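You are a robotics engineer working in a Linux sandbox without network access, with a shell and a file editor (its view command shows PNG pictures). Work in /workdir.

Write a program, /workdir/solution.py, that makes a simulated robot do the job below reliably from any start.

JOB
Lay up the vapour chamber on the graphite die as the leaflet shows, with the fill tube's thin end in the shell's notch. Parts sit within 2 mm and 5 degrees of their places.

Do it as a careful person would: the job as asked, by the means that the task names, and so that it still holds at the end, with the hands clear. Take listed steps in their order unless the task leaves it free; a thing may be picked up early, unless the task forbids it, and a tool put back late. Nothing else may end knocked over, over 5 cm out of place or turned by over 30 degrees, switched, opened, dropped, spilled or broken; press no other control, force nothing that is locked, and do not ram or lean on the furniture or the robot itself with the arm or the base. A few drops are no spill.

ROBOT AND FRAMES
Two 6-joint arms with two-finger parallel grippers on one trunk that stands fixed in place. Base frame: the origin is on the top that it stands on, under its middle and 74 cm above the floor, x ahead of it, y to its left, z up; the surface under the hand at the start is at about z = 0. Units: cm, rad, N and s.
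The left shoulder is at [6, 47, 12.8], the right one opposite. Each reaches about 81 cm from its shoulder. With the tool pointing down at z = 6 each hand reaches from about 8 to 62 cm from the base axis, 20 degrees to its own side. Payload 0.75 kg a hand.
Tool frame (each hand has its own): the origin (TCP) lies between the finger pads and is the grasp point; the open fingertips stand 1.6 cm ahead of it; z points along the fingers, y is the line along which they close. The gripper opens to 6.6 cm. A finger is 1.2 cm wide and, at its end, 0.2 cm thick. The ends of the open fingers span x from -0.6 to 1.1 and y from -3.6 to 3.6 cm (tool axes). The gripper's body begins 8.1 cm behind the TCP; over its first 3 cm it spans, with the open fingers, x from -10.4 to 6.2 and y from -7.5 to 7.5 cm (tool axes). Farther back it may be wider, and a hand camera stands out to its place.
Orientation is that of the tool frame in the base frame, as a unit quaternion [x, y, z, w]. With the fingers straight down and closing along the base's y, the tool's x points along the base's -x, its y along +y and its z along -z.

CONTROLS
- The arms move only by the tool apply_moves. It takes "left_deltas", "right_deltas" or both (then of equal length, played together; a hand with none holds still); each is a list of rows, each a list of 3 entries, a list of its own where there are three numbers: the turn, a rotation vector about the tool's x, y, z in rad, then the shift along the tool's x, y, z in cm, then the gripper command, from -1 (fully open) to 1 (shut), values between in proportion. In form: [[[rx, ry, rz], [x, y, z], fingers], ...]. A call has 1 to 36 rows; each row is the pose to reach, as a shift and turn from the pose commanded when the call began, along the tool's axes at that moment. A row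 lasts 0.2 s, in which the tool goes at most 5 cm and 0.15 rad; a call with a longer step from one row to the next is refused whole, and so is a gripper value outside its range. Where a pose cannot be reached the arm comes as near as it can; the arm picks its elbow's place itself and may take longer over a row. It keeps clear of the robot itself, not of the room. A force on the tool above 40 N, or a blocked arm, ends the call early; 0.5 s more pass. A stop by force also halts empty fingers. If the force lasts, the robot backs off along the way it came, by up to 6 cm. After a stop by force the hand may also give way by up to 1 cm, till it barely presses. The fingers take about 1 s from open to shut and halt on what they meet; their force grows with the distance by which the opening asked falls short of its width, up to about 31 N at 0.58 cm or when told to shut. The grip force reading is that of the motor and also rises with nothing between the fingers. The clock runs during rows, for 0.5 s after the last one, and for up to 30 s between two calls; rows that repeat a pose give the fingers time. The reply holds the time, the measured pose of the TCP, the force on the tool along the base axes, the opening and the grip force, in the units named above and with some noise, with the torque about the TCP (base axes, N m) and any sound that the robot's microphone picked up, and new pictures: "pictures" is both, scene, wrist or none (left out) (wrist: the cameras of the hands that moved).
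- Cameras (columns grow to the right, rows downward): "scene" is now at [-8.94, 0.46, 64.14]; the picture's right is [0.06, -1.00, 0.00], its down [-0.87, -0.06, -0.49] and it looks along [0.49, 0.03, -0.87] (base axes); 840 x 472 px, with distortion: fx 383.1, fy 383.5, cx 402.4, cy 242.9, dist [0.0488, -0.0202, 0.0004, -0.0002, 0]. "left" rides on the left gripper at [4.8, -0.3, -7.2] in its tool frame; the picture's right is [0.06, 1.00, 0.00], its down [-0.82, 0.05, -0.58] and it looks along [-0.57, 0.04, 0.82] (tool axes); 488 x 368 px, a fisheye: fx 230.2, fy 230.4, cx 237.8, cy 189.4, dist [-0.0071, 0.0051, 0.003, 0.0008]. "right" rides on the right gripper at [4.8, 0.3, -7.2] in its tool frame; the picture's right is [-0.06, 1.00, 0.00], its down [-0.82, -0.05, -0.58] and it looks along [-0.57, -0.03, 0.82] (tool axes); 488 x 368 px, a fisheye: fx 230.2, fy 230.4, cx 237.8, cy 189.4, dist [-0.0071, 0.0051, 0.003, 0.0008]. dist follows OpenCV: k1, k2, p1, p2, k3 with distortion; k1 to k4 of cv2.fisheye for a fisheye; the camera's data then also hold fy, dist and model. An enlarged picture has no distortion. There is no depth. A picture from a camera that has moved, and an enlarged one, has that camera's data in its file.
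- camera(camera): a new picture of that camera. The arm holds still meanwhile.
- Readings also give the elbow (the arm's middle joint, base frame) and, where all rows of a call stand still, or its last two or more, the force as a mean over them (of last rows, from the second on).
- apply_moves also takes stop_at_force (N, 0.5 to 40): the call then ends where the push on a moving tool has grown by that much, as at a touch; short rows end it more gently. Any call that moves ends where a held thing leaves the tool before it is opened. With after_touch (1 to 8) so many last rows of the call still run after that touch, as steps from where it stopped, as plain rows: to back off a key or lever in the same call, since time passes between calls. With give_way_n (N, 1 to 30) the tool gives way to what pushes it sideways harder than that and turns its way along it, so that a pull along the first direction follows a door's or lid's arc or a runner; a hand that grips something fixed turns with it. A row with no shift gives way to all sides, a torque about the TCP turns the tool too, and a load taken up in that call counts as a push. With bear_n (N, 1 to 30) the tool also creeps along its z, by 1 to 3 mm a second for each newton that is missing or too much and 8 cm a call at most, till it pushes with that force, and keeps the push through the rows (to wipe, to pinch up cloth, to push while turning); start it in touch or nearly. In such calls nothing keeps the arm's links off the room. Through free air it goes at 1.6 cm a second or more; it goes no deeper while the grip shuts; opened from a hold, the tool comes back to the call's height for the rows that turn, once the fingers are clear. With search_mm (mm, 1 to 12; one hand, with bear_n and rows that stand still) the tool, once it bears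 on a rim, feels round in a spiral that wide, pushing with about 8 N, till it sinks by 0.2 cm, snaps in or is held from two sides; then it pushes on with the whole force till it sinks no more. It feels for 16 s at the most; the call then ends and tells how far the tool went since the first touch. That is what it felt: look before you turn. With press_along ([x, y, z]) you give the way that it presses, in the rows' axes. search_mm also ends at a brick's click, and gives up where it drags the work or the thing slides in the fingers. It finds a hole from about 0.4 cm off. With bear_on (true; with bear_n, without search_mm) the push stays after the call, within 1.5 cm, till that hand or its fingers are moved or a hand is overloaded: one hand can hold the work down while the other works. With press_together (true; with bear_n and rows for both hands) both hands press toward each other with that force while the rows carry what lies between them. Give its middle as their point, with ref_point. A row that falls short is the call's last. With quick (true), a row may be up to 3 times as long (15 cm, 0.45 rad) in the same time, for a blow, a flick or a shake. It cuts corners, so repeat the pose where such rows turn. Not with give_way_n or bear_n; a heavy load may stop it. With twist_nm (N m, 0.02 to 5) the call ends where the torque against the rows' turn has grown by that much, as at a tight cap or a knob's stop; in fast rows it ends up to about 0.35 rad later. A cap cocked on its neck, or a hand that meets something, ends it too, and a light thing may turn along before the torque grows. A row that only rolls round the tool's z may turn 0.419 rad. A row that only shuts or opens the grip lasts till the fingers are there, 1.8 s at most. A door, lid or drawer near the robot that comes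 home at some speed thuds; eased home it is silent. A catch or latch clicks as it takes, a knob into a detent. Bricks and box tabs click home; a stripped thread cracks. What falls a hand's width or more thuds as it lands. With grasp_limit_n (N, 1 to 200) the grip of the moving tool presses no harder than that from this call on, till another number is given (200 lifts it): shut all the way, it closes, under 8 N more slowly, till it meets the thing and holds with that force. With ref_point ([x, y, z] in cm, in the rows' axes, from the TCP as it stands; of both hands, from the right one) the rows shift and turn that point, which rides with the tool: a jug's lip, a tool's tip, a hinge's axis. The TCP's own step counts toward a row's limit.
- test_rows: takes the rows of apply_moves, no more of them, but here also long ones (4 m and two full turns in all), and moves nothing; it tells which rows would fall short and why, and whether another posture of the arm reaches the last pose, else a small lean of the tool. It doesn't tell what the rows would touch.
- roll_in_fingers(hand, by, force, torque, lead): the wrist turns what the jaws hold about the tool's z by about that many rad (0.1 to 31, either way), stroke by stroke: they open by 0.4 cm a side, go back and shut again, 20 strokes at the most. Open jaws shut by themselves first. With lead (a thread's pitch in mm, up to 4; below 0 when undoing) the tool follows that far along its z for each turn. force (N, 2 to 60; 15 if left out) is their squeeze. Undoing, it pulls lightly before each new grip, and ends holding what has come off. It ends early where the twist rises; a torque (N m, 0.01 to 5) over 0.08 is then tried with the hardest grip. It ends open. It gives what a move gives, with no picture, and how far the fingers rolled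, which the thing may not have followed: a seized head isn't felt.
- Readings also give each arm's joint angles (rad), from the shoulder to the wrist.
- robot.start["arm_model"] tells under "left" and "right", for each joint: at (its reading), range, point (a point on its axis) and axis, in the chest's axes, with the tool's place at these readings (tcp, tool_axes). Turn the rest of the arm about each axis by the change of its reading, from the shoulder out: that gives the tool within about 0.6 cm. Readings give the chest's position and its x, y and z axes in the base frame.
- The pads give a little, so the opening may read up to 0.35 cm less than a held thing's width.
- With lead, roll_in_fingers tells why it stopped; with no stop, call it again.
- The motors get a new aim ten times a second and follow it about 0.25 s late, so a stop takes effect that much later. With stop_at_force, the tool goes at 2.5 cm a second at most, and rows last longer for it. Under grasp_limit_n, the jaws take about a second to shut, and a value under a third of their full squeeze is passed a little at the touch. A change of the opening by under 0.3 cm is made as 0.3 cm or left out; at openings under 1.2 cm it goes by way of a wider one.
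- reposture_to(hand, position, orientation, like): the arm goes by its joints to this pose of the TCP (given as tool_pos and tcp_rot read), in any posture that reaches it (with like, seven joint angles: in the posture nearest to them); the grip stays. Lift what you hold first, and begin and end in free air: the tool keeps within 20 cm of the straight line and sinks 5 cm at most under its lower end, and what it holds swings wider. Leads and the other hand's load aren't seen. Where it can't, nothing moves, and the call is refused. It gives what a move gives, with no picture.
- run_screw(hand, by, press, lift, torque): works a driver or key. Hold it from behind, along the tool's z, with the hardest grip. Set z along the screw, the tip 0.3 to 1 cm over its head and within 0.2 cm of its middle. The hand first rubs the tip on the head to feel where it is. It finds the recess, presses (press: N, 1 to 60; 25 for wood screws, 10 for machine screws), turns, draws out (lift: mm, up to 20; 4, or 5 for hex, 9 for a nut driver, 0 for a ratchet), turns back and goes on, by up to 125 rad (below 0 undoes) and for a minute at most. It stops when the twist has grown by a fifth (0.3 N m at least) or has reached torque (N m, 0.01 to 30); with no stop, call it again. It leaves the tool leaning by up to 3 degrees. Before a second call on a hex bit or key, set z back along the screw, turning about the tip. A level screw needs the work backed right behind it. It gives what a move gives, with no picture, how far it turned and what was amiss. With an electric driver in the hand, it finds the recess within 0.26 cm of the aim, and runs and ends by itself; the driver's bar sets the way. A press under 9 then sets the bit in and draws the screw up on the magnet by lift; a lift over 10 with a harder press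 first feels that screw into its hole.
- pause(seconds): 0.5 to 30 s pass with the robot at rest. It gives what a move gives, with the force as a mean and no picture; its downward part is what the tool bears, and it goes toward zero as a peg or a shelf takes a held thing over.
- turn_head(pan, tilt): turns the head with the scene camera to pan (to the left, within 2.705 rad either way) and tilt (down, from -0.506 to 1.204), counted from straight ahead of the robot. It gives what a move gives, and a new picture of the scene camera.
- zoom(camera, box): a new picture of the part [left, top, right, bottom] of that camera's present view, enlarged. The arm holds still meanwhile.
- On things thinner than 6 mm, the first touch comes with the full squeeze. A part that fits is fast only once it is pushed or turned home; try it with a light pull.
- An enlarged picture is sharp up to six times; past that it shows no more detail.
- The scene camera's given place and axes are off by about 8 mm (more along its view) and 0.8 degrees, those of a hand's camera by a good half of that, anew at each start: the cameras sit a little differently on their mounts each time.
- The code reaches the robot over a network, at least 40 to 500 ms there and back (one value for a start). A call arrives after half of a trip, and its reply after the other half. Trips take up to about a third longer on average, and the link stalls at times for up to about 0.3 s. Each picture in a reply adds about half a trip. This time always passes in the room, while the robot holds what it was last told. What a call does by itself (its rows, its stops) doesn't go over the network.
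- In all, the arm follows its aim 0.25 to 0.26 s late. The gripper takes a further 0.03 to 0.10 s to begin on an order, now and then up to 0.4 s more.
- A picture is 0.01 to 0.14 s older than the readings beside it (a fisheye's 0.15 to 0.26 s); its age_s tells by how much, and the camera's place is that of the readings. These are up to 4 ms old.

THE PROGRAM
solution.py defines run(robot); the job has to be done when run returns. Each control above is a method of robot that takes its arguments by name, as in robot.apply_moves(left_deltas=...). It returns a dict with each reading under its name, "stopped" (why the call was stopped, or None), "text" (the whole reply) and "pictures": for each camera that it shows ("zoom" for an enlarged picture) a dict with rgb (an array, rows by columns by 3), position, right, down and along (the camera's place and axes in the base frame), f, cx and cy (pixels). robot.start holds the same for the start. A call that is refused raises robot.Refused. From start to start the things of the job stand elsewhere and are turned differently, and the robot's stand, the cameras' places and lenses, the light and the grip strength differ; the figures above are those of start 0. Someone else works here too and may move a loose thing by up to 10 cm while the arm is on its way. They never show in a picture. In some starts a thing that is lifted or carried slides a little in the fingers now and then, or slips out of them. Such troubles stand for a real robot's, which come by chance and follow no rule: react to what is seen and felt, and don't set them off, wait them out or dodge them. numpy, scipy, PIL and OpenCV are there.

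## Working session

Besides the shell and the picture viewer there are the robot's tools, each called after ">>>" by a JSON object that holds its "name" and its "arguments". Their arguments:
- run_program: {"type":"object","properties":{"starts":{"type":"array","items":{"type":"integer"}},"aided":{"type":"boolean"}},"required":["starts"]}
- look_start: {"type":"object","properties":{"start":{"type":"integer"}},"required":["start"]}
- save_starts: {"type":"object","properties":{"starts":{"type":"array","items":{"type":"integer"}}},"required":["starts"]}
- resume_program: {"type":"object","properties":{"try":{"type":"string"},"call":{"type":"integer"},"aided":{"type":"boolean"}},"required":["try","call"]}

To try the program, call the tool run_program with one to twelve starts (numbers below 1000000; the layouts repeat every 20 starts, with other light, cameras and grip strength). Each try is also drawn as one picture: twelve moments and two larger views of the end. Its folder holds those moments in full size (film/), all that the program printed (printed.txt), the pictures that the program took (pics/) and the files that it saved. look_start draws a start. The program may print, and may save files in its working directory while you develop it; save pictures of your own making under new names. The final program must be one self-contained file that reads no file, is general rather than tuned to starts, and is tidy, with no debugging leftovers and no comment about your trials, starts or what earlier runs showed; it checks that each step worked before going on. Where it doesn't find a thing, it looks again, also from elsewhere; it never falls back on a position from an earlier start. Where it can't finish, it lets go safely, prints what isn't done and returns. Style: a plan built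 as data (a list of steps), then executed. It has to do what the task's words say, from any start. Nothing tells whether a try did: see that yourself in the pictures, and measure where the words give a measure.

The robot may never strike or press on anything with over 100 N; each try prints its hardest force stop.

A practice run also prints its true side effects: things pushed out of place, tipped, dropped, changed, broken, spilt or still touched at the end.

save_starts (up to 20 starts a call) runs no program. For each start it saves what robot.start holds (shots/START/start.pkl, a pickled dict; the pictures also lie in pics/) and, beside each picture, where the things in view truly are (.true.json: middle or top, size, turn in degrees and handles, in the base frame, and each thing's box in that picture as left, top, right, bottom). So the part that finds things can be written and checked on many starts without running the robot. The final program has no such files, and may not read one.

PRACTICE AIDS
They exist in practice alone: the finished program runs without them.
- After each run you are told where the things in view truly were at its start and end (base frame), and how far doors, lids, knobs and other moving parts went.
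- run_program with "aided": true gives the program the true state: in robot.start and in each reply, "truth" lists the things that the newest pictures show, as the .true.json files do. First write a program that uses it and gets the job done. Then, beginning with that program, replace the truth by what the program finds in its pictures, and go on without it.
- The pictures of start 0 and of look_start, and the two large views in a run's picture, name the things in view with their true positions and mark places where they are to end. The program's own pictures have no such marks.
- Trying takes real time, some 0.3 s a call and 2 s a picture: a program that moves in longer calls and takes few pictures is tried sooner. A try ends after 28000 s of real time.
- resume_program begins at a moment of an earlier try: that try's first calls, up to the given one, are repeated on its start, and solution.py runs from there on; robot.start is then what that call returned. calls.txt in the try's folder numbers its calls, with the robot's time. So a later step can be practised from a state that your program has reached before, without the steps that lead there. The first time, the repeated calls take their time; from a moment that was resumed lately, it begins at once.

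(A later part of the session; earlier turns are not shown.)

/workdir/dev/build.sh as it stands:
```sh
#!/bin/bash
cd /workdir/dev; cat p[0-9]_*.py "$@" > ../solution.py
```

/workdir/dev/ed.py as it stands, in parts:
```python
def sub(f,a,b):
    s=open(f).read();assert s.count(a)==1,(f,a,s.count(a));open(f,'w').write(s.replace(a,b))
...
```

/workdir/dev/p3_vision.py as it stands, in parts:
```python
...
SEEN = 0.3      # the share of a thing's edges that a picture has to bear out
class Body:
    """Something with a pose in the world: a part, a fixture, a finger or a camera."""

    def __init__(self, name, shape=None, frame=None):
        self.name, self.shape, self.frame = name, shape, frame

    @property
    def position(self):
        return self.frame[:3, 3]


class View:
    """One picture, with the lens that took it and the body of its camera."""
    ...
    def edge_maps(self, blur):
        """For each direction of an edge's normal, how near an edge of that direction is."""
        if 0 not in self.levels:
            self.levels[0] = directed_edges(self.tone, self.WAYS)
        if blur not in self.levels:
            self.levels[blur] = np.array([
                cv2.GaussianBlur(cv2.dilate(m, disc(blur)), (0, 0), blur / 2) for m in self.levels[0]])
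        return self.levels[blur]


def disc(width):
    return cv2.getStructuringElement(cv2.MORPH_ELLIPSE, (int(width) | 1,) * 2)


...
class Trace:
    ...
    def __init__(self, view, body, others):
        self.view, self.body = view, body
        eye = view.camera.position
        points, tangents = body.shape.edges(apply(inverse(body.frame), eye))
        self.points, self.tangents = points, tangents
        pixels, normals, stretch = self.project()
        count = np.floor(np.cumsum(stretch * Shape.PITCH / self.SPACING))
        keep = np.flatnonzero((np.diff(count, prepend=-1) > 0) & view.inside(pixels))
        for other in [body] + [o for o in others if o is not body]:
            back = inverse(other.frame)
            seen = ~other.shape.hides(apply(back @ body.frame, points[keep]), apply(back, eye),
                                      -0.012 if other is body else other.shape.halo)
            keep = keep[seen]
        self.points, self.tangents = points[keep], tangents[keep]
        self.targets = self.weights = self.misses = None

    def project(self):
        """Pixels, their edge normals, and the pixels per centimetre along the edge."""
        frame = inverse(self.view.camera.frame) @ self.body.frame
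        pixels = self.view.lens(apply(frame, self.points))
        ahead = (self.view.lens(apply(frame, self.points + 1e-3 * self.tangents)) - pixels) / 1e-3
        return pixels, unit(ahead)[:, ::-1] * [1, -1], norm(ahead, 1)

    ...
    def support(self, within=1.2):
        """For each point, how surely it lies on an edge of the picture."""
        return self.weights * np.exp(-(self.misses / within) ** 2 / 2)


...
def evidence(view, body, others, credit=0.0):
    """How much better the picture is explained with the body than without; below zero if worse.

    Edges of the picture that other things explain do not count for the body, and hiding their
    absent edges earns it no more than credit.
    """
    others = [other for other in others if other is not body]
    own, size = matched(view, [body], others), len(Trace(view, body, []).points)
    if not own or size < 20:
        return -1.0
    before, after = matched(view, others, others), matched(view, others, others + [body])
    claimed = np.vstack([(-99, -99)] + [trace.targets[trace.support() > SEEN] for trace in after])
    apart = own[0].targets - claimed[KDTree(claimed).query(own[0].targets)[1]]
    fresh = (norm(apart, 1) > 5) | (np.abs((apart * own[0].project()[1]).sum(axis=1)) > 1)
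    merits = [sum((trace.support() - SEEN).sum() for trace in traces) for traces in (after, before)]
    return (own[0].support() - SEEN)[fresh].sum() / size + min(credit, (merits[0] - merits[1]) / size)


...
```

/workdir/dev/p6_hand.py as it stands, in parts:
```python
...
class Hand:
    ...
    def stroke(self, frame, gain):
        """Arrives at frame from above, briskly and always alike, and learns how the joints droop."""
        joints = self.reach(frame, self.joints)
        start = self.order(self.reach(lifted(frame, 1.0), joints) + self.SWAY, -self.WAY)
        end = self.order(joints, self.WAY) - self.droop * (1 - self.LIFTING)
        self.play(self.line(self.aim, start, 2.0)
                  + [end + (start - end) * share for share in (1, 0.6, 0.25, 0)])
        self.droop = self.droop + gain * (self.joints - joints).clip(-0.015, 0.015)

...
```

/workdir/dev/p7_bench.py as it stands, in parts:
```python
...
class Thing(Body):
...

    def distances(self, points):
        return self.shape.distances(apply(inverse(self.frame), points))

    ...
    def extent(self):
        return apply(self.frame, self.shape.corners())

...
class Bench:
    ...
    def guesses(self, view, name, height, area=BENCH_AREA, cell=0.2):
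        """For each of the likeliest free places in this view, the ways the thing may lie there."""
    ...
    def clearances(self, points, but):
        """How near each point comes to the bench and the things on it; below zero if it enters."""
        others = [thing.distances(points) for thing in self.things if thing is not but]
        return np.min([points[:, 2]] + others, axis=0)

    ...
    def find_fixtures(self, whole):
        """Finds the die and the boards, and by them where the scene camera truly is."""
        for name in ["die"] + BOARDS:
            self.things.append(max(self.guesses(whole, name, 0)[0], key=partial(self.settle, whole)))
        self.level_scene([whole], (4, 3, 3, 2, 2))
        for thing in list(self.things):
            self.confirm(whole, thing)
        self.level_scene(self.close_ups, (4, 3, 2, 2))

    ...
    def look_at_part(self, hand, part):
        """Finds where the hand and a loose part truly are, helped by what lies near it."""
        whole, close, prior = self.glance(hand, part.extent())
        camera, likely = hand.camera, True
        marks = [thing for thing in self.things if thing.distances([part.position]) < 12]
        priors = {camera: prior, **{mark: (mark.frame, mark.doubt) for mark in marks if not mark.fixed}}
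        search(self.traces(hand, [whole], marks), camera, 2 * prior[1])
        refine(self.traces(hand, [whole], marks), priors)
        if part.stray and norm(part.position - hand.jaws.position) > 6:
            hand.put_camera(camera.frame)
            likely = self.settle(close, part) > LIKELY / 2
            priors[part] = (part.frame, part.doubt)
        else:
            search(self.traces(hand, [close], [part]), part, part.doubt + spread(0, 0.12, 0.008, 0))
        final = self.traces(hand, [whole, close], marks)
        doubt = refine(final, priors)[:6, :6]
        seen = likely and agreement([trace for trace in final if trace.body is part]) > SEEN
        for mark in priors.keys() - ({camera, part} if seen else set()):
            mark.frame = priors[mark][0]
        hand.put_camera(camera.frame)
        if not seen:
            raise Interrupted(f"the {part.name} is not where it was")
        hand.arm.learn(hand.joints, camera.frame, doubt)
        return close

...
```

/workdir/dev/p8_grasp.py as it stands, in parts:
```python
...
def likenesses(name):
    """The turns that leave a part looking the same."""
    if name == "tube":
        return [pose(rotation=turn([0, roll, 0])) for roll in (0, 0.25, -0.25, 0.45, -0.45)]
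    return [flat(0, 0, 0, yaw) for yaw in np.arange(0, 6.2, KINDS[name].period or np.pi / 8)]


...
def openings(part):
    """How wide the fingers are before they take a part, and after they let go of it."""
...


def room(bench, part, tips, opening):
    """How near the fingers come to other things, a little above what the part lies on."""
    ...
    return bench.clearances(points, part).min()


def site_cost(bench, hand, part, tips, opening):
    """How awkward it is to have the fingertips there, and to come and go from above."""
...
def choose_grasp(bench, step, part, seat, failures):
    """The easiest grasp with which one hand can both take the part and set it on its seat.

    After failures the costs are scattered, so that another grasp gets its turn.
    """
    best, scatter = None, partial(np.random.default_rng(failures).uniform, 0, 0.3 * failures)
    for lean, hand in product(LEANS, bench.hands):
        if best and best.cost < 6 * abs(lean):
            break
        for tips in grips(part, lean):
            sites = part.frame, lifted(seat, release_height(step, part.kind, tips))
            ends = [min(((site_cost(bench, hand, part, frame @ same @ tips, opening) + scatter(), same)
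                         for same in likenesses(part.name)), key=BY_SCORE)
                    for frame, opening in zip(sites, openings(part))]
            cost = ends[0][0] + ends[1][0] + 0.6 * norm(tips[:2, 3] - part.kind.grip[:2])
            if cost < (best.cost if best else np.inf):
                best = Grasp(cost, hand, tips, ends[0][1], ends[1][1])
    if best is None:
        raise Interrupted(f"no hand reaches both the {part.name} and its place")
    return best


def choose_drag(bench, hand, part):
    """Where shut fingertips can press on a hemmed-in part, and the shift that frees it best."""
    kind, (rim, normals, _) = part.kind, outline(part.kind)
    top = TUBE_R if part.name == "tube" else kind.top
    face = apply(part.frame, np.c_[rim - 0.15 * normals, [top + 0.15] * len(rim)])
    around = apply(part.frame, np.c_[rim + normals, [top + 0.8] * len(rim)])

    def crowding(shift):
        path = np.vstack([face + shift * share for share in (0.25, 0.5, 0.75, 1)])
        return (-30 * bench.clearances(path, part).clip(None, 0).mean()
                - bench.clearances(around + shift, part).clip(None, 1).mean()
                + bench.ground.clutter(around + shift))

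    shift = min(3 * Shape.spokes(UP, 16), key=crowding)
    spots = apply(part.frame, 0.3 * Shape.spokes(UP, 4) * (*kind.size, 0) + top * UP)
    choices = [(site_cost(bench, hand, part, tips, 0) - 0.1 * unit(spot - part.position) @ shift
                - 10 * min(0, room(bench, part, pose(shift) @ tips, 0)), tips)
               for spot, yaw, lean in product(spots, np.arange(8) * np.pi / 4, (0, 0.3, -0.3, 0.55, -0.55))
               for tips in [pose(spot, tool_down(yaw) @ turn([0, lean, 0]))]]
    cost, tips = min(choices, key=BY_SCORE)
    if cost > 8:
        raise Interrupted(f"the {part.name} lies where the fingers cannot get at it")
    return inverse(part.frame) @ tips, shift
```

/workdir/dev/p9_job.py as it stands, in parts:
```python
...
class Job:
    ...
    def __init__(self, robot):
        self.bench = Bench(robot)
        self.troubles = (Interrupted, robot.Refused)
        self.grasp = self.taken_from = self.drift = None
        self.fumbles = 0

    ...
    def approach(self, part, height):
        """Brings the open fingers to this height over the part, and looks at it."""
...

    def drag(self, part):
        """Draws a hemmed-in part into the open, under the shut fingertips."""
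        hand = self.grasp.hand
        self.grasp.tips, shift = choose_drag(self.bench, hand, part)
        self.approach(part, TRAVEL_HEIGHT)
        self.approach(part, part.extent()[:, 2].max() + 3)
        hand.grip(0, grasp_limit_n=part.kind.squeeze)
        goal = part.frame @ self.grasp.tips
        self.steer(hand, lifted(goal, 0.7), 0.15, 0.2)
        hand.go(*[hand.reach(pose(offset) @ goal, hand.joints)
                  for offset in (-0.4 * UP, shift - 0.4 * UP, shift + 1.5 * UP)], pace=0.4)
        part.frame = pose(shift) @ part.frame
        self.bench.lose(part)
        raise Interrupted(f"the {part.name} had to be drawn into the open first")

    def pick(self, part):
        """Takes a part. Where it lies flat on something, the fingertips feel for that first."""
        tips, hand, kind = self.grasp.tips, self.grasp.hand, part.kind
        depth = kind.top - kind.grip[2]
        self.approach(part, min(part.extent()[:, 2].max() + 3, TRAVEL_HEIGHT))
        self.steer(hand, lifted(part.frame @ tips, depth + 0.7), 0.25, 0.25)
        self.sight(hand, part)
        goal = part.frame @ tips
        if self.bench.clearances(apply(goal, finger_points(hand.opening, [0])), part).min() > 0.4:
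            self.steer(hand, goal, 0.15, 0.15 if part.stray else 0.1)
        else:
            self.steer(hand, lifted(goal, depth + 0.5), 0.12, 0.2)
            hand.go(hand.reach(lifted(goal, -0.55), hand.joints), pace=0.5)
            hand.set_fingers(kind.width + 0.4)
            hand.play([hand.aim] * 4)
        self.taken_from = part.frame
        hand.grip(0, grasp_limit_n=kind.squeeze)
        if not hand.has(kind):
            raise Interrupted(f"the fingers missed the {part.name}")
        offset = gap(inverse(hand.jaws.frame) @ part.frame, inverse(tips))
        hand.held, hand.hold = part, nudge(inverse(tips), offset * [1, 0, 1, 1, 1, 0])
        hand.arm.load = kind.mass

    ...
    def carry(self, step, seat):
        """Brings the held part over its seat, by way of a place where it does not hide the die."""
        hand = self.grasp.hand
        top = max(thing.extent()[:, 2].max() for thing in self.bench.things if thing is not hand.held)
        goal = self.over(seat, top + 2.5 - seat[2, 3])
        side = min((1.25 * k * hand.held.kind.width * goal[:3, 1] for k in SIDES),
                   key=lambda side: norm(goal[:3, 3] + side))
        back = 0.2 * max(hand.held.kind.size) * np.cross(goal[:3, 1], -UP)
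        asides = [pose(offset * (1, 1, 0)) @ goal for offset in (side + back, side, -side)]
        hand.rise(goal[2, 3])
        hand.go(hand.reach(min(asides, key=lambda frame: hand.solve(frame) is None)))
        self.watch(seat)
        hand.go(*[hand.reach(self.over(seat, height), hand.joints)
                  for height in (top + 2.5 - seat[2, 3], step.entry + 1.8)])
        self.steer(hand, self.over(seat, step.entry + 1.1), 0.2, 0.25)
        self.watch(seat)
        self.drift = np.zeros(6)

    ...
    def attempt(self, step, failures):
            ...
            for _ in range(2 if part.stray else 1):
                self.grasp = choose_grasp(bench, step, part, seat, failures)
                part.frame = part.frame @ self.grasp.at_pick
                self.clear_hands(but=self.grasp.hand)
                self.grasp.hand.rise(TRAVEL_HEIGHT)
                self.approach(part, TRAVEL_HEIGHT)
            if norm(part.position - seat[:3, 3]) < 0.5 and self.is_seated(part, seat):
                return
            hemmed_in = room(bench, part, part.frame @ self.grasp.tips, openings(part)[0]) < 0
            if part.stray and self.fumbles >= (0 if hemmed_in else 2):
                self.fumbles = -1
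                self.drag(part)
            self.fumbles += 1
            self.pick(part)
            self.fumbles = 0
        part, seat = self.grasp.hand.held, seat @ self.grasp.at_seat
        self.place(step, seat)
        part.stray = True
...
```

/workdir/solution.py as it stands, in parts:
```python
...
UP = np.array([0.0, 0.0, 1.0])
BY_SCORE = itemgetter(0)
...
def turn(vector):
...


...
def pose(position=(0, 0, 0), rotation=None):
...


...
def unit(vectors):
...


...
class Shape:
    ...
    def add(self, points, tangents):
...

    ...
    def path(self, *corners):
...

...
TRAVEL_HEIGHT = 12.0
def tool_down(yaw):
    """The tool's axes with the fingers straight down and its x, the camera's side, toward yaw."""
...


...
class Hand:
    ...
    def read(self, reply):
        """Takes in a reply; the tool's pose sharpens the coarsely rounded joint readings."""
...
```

```bash
cd /workdir/dev; cat ev.sh; X="RECOVER|TRUTH|wiggle" W=170 ./ev.sh 020 | head -60; echo; X="RECOVER|TRUTH|wiggle" W=190 ./ev.sh 019 | head -90
```

```text
#!/bin/bash
# short event list of runs
for d in /workdir/runs/$1*; do echo "== $(basename $d)"; grep -E "STRAY$|TRUTH|lower False|VERIFY|RECOVER|REFUSED|^[a-z].*: |real |Not done|Traceback|Error|SCAN|DRAG|FORCED|wiggle|TEXT" $d/printed.txt | grep -v "  thing" | grep -vE "${X:-zzzz}" | cut -c1-${W:-170}; done
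== 020_start4
[10 1106] PICK sheet left cost 1.53 tips [ 0.    0.   -0.09] [-0.2   0.   -0.98] at [35.26  8.05  2.7 ] tilt 11 STRAY
[13 1127] PICK sheet left cost 1.69 tips [ 0.    0.   -0.09] [-0.2   0.   -0.98] at [35.47  8.47  2.39] tilt 11 STRAY
closing sheet on the pins: stopped in row 2 (left hand): the held thing left the tool; the commanded pose is now the measured one
[44 1167] PICK sheet left cost 1.76 tips [ 0.    0.   -0.09] [-0.2   0.   -0.98] at [35.16  8.08  2.7 ] tilt 11 STRAY
[47 1187] PICK sheet left cost 1.74 tips [ 0.    0.   -0.09] [-0.2   0.   -0.98] at [35.28  8.49  2.6 ] tilt 9 STRAY
closing sheet on the pins: the fingers missed the sheet
[77 1226] PICK sheet left cost 2.53 tips [ 0.    0.   -0.09] [ 0.2   0.   -0.98] at [36.01  8.23  2.68] tilt 10 STRAY
[80 1233] PICK sheet left cost 1.71 tips [ 0.    0.   -0.09] [-0.2   0.   -0.98] at [36.07  8.77  2.73] tilt 9 STRAY
closing sheet on the pins: stopped in row 6 (left hand): the held thing left the tool; the commanded pose is now the measured one
[113 1277] SCAN sheet 35.35459047147039 10.240179772691441
[120 1297] PICK sheet left cost 2.13 tips [ 0.    0.   -0.09] [-0.2   0.   -0.98] at [35.46 10.92  2.62] tilt 21 STRAY
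[123 1314] PICK sheet left cost 2.52 tips [ 0.    0.   -0.09] [-0.2   0.   -0.98] at [35.53 10.23  2.51] tilt 21 STRAY
[162 1364] VERIFY sheet True | 0.79 [-0.3 -0.   0. ] mm [ 0.  -0.   0.1] deg | 0.86 [-0.1 -0.   0.6] mm [0.2 1.1 0.1] deg
[165 1373] real 408 s

== 019_start8
[14 373] PICK ring left cost 6.23 tips [ 0.    0.   -0.12] [ 0.  0. -1.] at [28.4  -4.01  1.77] tilt 2 STRAY
[17 426] PICK ring left cost 5.52 tips [ 0.    0.   -0.12] [ 0.  0. -1.] at [28.28 -3.89  1.78] tilt 1 STRAY
[20 435] DRAG ring [28.35 -4.    1.85]
[20 435] DRAG plan [27.89 -3.81  2.23] z [ 0.3   0.   -0.96] y [ 0.  1. -0.] shift [-2.12 -2.12  0.  ] room 0.3197103108354029
[20 435] PICK ring left cost 5.52 tips [-0.48  0.    0.4 ] [ 0.23  0.11 -0.97] at [28.35 -4.    1.85] tilt 3 STRAY
ring on post 1: the ring had to be drawn into the open first
[48 483] PICK ring left cost 5.60 tips [ 0.    0.   -0.12] [ 0.  0. -1.] at [28.24 -4.09  1.75] tilt 1 STRAY
[53 518] PICK ring right cost 5.63 tips [ 0.    0.   -0.12] [ 0.  0. -1.] at [28.18 -4.02  1.85] tilt 4 STRAY
ring on post 1: the right hand does not come to rest where it should
[71 547] PICK ring left cost 5.62 tips [ 0.    0.   -0.12] [ 0.  0. -1.] at [28.16 -4.08  1.89] tilt 1 STRAY
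[74 558] PICK ring left cost 5.09 tips [ 0.    0.   -0.12] [ 0.  0. -1.] at [28.23 -3.97  1.86] tilt 0 STRAY
[77 571] DRAG ring [28.18 -4.07  1.85]
[77 571] DRAG plan [27.99 -4.51  2.25] z [ 0.3  -0.   -0.96] y [ 0. -1. -0.] shift [-2.12 -2.12  0.  ] room 0.3838325001956604
[77 571] PICK ring left cost 5.09 tips [-0.   -0.48  0.4 ] [ 0.26  0.1  -0.96] at [28.18 -4.07  1.85] tilt 1 STRAY
ring on post 1: the ring had to be drawn into the open first
[104 616] SCAN ring 27.993687948264068 -4.266151181580051
[112 638] PICK ring left cost 4.56 tips [ 0.    0.   -0.12] [ 0.  0. -1.] at [27.92 -4.26  1.75] tilt 1 STRAY
[115 645] PICK ring left cost 4.09 tips [ 0.    0.   -0.12] [ 0.  0. -1.] at [27.99 -4.26  1.95] tilt 2 STRAY
ring on post 1: the left hand does not come to rest where it should
[134 677] PICK ring left cost 4.54 tips [ 0.    0.   -0.07] [ 0.2   0.   -0.98] at [27.91 -4.25  1.92] tilt 1 STRAY
[137 689] PICK ring left cost 3.70 tips [ 0.    0.   -0.07] [ 0.2   0.   -0.98] at [27.88 -4.22  1.92] tilt 9 STRAY
[140 697] DRAG ring [28.04 -4.22  1.91]
[140 697] DRAG plan [27.55 -4.22  2.29] z [-0. -0. -1.] y [-0. -1. -0.] shift [-2.12 -2.12  0.  ] room 0.29590835737291865
[140 697] PICK ring left cost 3.70 tips [-0.48  0.    0.4 ] [-0.04  0.02 -1.  ] at [28.04 -4.22  1.91] tilt 2 STRAY
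ring on post 1: the ring had to be drawn into the open first
[167 738] PICK ring left cost 3.09 tips [ 0.    0.   -0.12] [ 0.  0. -1.] at [27.35 -4.92  1.74] tilt 1 STRAY
[172 762] PICK ring right cost 3.95 tips [ 0.    0.   -0.12] [ 0.  0. -1.] at [27.33 -4.75  1.85] tilt 1 STRAY
ring on post 1: the right hand does not come to rest where it should
[193 792] PICK ring right cost 3.39 tips [ 0.    0.   -0.07] [ 0.2   0.   -0.98] at [27.22 -4.9   1.97] tilt 1 STRAY
[196 804] PICK ring right cost 2.52 tips [ 0.    0.   -0.12] [ 0.  0. -1.] at [27.28 -4.9   1.87] tilt 4 STRAY
ring on post 1: the fingers missed the ring
[225 850] SCAN ring 27.22218744277838 -4.900789047533337
[231 857] PICK ring right cost 3.26 tips [ 0.    0.   -0.12] [ 0.  0. -1.] at [27.29 -4.89  1.75] tilt 1 STRAY
[234 870] PICK ring right cost 2.16 tips [ 0.    0.   -0.07] [ 0.2   0.   -0.98] at [27.3  -4.9   1.97] tilt 2 STRAY
[262 919]   lower False
[275 935] VERIFY ring True | 0.16 [-0.5 -0.3  0. ] mm [-0.  0. -0.] deg | 0.21 [-0.5 -0.3  0.7] mm [-0.5  0.1 -0. ] deg
[278 944] real 665 s
```

```bash
cd /workdir/dev; cat ed.py; mkdir -p old/c7; cp p[0-9]_*.py old/c7/; ./build.sh; awk 'length>100{print FILENAME":"FNR": "length}' p[0-9]_*.py; python - <<'E'
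import ast,re,collections
src=open('/workdir/solution.py').read()
t=ast.parse(src)
defs=set()
for n in ast.walk(t):
    if isinstance(n,(ast.FunctionDef,ast.ClassDef)): defs.add(n.name)
    if isinstance(n,ast.Name) and isinstance(n.ctx,ast.Store): defs.add(n.id)
    if isinstance(n,ast.Attribute) and isinstance(n.ctx,ast.Store): defs.add(n.attr)
    if isinstance(n,ast.alias): defs.add(n.asname or n.name)
    if isinstance(n,ast.arg): defs.add(n.arg)
use=collections.Counter()
for n in ast.walk(t):
    if isinstance(n,ast.Name) and isinstance(n.ctx,ast.Load): use[n.id]+=1
    if isinstance(n,ast.Attribute) and isinstance(n.ctx,ast.Load): use[n.attr]+=1
print([d for d in defs if not use[d]])
for f in ast.walk(t):
    if isinstance(f,ast.FunctionDef):
        st={n.id for n in ast.walk(f) if isinstance(n,ast.Name) and isinstance(n.ctx,ast.Store)}|{a.arg for a in f.args.args}
        ld={n.id for n in ast.walk(f) if isinstance(n,ast.Name) and isinstance(n.ctx,ast.Load)}
        u=st-ld-{'_','self','cls'}
        if u: print(f.name,u)
E
```

```text
def sub(f,a,b):
    s=open(f).read();assert s.count(a)==1,(f,a,s.count(a));open(f,'w').write(s.replace(a,b))
def cut(f,a,b,new):
    s=open(f).read();i=s.index(a);j=s.index(b,i) if b else len(s);open(f,'w').write(s[:i]+new+s[j:])
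p3_vision.py:73: 103
p3_vision.py:267: 102
p6_hand.py:130: 101
p7_bench.py:182: 101
p7_bench.py:251: 104
p8_grasp.py:75: 103
p8_grasp.py:103: 107
p9_job.py:171: 102
['run', '_']
__init__ {'normals'}
```

```bash
cd /workdir/dev; python - <<'E'
from ed import *
sub('p3_vision.py','''            self.levels[blur] = np.array([
                cv2.GaussianBlur(cv2.dilate(m, disc(blur)), (0, 0), blur / 2) for m in self.levels[0]])
''','''            widened = [cv2.dilate(edges, disc(blur)) for edges in self.levels[0]]
            self.levels[blur] = np.array([cv2.GaussianBlur(m, (0, 0), blur / 2) for m in widened])
''')
sub('p3_vision.py','''    merits = [sum((trace.support() - SEEN).sum() for trace in traces) for traces in (after, before)]
    return (own[0].support() - SEEN)[fresh].sum() / size + min(credit, (merits[0] - merits[1]) / size)
''','''    merits = [sum((trace.support() - SEEN).sum() for trace in both) for both in (after, before)]
    gained = (own[0].support() - SEEN)[fresh].sum()
    return gained / size + min(credit, (merits[0] - merits[1]) / size)
''')
sub('p3_vision.py','''        pixels, normals, stretch = self.project()
        count''','''        pixels, _, stretch = self.project()
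        count''')
sub('p6_hand.py','"""Arrives at frame from above, briskly and always alike, and learns how the joints droop."""','"""Arrives at frame from above, briskly and always alike, and learns the joints\' droop."""')
sub('p7_bench.py','''            self.things.append(max(self.guesses(whole, name, 0)[0], key=partial(self.settle, whole)))
''','''            ways = self.guesses(whole, name, 0)[0]
            self.things.append(max(ways, key=partial(self.settle, whole)))
''')
sub('p7_bench.py','''        priors = {camera: prior, **{mark: (mark.frame, mark.doubt) for mark in marks if not mark.fixed}}
''','''        priors = {camera: prior}
        priors.update({mark: (mark.frame, mark.doubt) for mark in marks if not mark.fixed})
''')
sub('p8_grasp.py','''            ends = [min(((site_cost(bench, hand, part, frame @ same @ tips, opening) + scatter(), same)
                         for same in likenesses(part.name)), key=BY_SCORE)
                    for frame, opening in zip(sites, openings(part))]
''','''            rate = partial(site_cost, bench, hand, part)
            ends = [min(((rate(frame @ same @ tips, opening) + scatter(), same)
                         for same in likenesses(part.name)), key=BY_SCORE)
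                    for frame, opening in zip(sites, openings(part))]
''')
sub('p8_grasp.py','''    choices = [(site_cost(bench, hand, part, tips, 0) - 0.1 * unit(spot - part.position) @ shift
                - 10 * min(0, room(bench, part, pose(shift) @ tips, 0)), tips)
               for spot, yaw, lean in product(spots, np.arange(8) * np.pi / 4, (0, 0.3, -0.3, 0.55, -0.55))
               for tips in [pose(spot, tool_down(yaw) @ turn([0, lean, 0]))]]
    cost, tips = min(choices, key=BY_SCORE)
    if cost > 8:
''','''
    def cost(tips):
        return (site_cost(bench, hand, part, tips, 0)
                - 0.1 * unit(tips[:3, 3] - part.position) @ shift
                - 10 * min(0, room(bench, part, pose(shift) @ tips, 0)))

    ways = product(spots, np.arange(8) * np.pi / 4, (0, 0.3, -0.3, 0.55, -0.55))
    tips = min((pose(spot, tool_down(yaw) @ turn([0, lean, 0])) for spot, yaw, lean in ways),
               key=cost)
    if cost(tips) > 8:
''')
sub('p8_grasp.py','''        return (-30 * bench.clearances(path, part).clip(None, 0).mean()
''','''        return (-30 * (bench.clearances(path, part) - 0.2).clip(None, 0).mean()
''')
sub('p9_job.py','''        top = max(thing.extent()[:, 2].max() for thing in self.bench.things if thing is not hand.held)
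''','''        top = max(thing.summit for thing in self.bench.things if thing is not hand.held)
''')
sub('p9_job.py','self.approach(part, part.extent()[:, 2].max() + 3)','self.approach(part, part.summit + 3)')
sub('p9_job.py','min(part.extent()[:, 2].max() + 3, TRAVEL_HEIGHT)','min(part.summit + 3, TRAVEL_HEIGHT)')
sub('p7_bench.py','''    def distances(self, points):
        return self.shape''','''    @property
    def summit(self):
        return self.extent()[:, 2].max()

    def distances(self, points):
        return self.shape''')
sub('p9_job.py','for offset in (-0.4 * UP, shift - 0.4 * UP, shift + 1.5 * UP)], pace=0.4)','for offset in (-0.7 * UP, shift - 0.7 * UP, shift + 1.5 * UP)], pace=0.4)')
sub('p9_job.py','openings(part)[0]) < 0\n','openings(part)[0]) < 0.1\n')
sub('p9_job.py','self.troubles = (Interrupted, robot.Refused)','self.troubles = (Interrupted, robot.Refused, np.linalg.LinAlgError)')
E
awk 'length>100{print FILENAME":"FNR": "length}' p[0-9]_*.py; ./build.sh; python - <<'E'
import re
s=open('/workdir/solution.py').read()
for m in re.finditer(r'\n{4,}',s): print('blank run at line',s[:m.start()].count('\n')+1)
for m in re.finditer(r'[^\n]\n\n?(?=(def |class |@dataclass|# ------))',s):
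    l=s[:m.end()].count('\n')+1
    prev=s.split('\n')[l-3:l]
    if not any(p.startswith(('# ---','@','# ')) for p in prev[:2]): print(l,prev)
E
cat mkres.py; cat res.py | cut -c1-200 | head -30
```

```text
blank run at line 882
376 ['}', '', '# ---------------------------------------------------------------- edge fitting']
778 ['        return area + (self.eye[:2, None] - area) * height / self.eye[2]', '', '# ---------------------------------------------------------------- the arms']
"""mkres.py run:surveyEndCall:stepIndex[:nsteps] ... -> res.py (practice only)"""
import sys,pickle,base64,zlib,glob
S={}
for a in sys.argv[1:]:
    r,c,k,*n=a.split(':');d=glob.glob('../runs/'+r+'*')[0]
    REC,LOOKS,SURV=pickle.load(open(d+'/rec.pkl','rb'))
    s=[x for x in SURV if x['end']==int(c)][0];call=s['call']
    while REC[call][0] in('zoom','camera'): call-=1
    i=[i for i in range(SURV[0]['call']+1,SURV[0]['end']+1) if REC[i][0]=='camera'][0]
    S[round(REC[call][2]['clock'])]=dict(start=REC[0][2],first=REC[i][2]['pictures']['scene'],things0=SURV[0]['things'],s=s,step=int(k),n=int(n[0]) if n else 1)
    print('resume',d.split('/')[-1],'call',call,'clock',REC[call][2]['clock'],[l for l in open(d+'/calls.txt') if l.split()[0].strip('.:')==str(call)][0][:100])
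open('res.py','w').write('''

import base64,zlib
STATES=pickle.loads(zlib.decompress(base64.b64decode(%r)))
def _run(robot):
    now=robot.start;st=STATES[min(STATES,key=lambda c:abs(c-now['clock']))];robot.start=st['start'];REC[0]=('start',{},st['start'])
    job=Job(robot);b=job.bench;b.eye.frame=st['s']['eye'];b.touched=True
    b.ground=Ground(View(st['first'],b.eye),b.colour,[Thing(n,f) for n,f,x in st['things0']])
    for n,f,x in st['s']['before']:
        t=Thing(n,f);t.fixed=x;b.things.append(t)
    for n in set(PARTS):
        if b.missing(n): b.lost_at[n]=[f[:2,3] for m,f,x in st['s']['things'] if m==n][-1:] or [b.things[0].position[:2]]
    for h in b.hands: h.read(now);h.repose(h.joints);h.parked=True
    job.survey()
    for step in PLAN[st['step']:st['step']+st['n']]:
        if not job.do(step): print('Not done: '+step.title);break
    job.clear_hands()
'''%base64.b64encode(zlib.compress(pickle.dumps(S))).decode())


import base64,zlib
STATES=pickle.loads(zlib.decompress(base64.b64decode('eJy8vHd8VMfV8C9t772ogYULLrEp6lT1RjO2AdNBWq20K23T7qoLYUCgCtgxjh3H6YnjEjvJk7iAAQlRjI07SEJte1910Ux9z7krYTvJ837ef36/ZbiaO3fanXtn5jvnzLkvUF4RCsKI364jj6
def _run(robot):
    now=robot.start;st=STATES[min(STATES,key=lambda c:abs(c-now['clock']))];robot.start=st['start'];REC[0]=('start',{},st['start'])
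    job=Job(robot);b=job.bench;b.eye.frame=st['s']['eye'];b.touched=True
    b.ground=Ground(View(st['first'],b.eye),b.colour,[Thing(n,f) for n,f,x in st['things0']])
    for n,f,x in st['s']['before']:
        t=Thing(n,f);t.fixed=x;b.things.append(t)
    for n in set(PARTS):
        if b.missing(n): b.lost_at[n]=[f[:2,3] for m,f,x in st['s']['things'] if m==n][-1:] or [b.things[0].position[:2]]
    for h in b.hands: h.read(now);h.repose(h.joints);h.parked=True
    job.survey()
    for step in PLAN[st['step']:st['step']+st['n']]:
        if not job.do(step): print('Not done: '+step.title);break
    job.clear_hands()
```

```bash
cd /workdir/dev; python - <<'E'
import glob
fs=sorted(glob.glob('p[0-9]_*.py'))
for i,f in enumerate(fs):
    s=open(f).read().strip('\n')+'\n'
    open(f,'w').write(('\n\n' if i else '')+s)
E
./build.sh dbg.py; python -c "
import sys;sys.path.insert(0,'/workdir');import solution;print('ok')"; ls -la ../solution.py
```

```text
ok
-rw-r--r-- 1 agent agent 89888 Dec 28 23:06 ../solution.py
```

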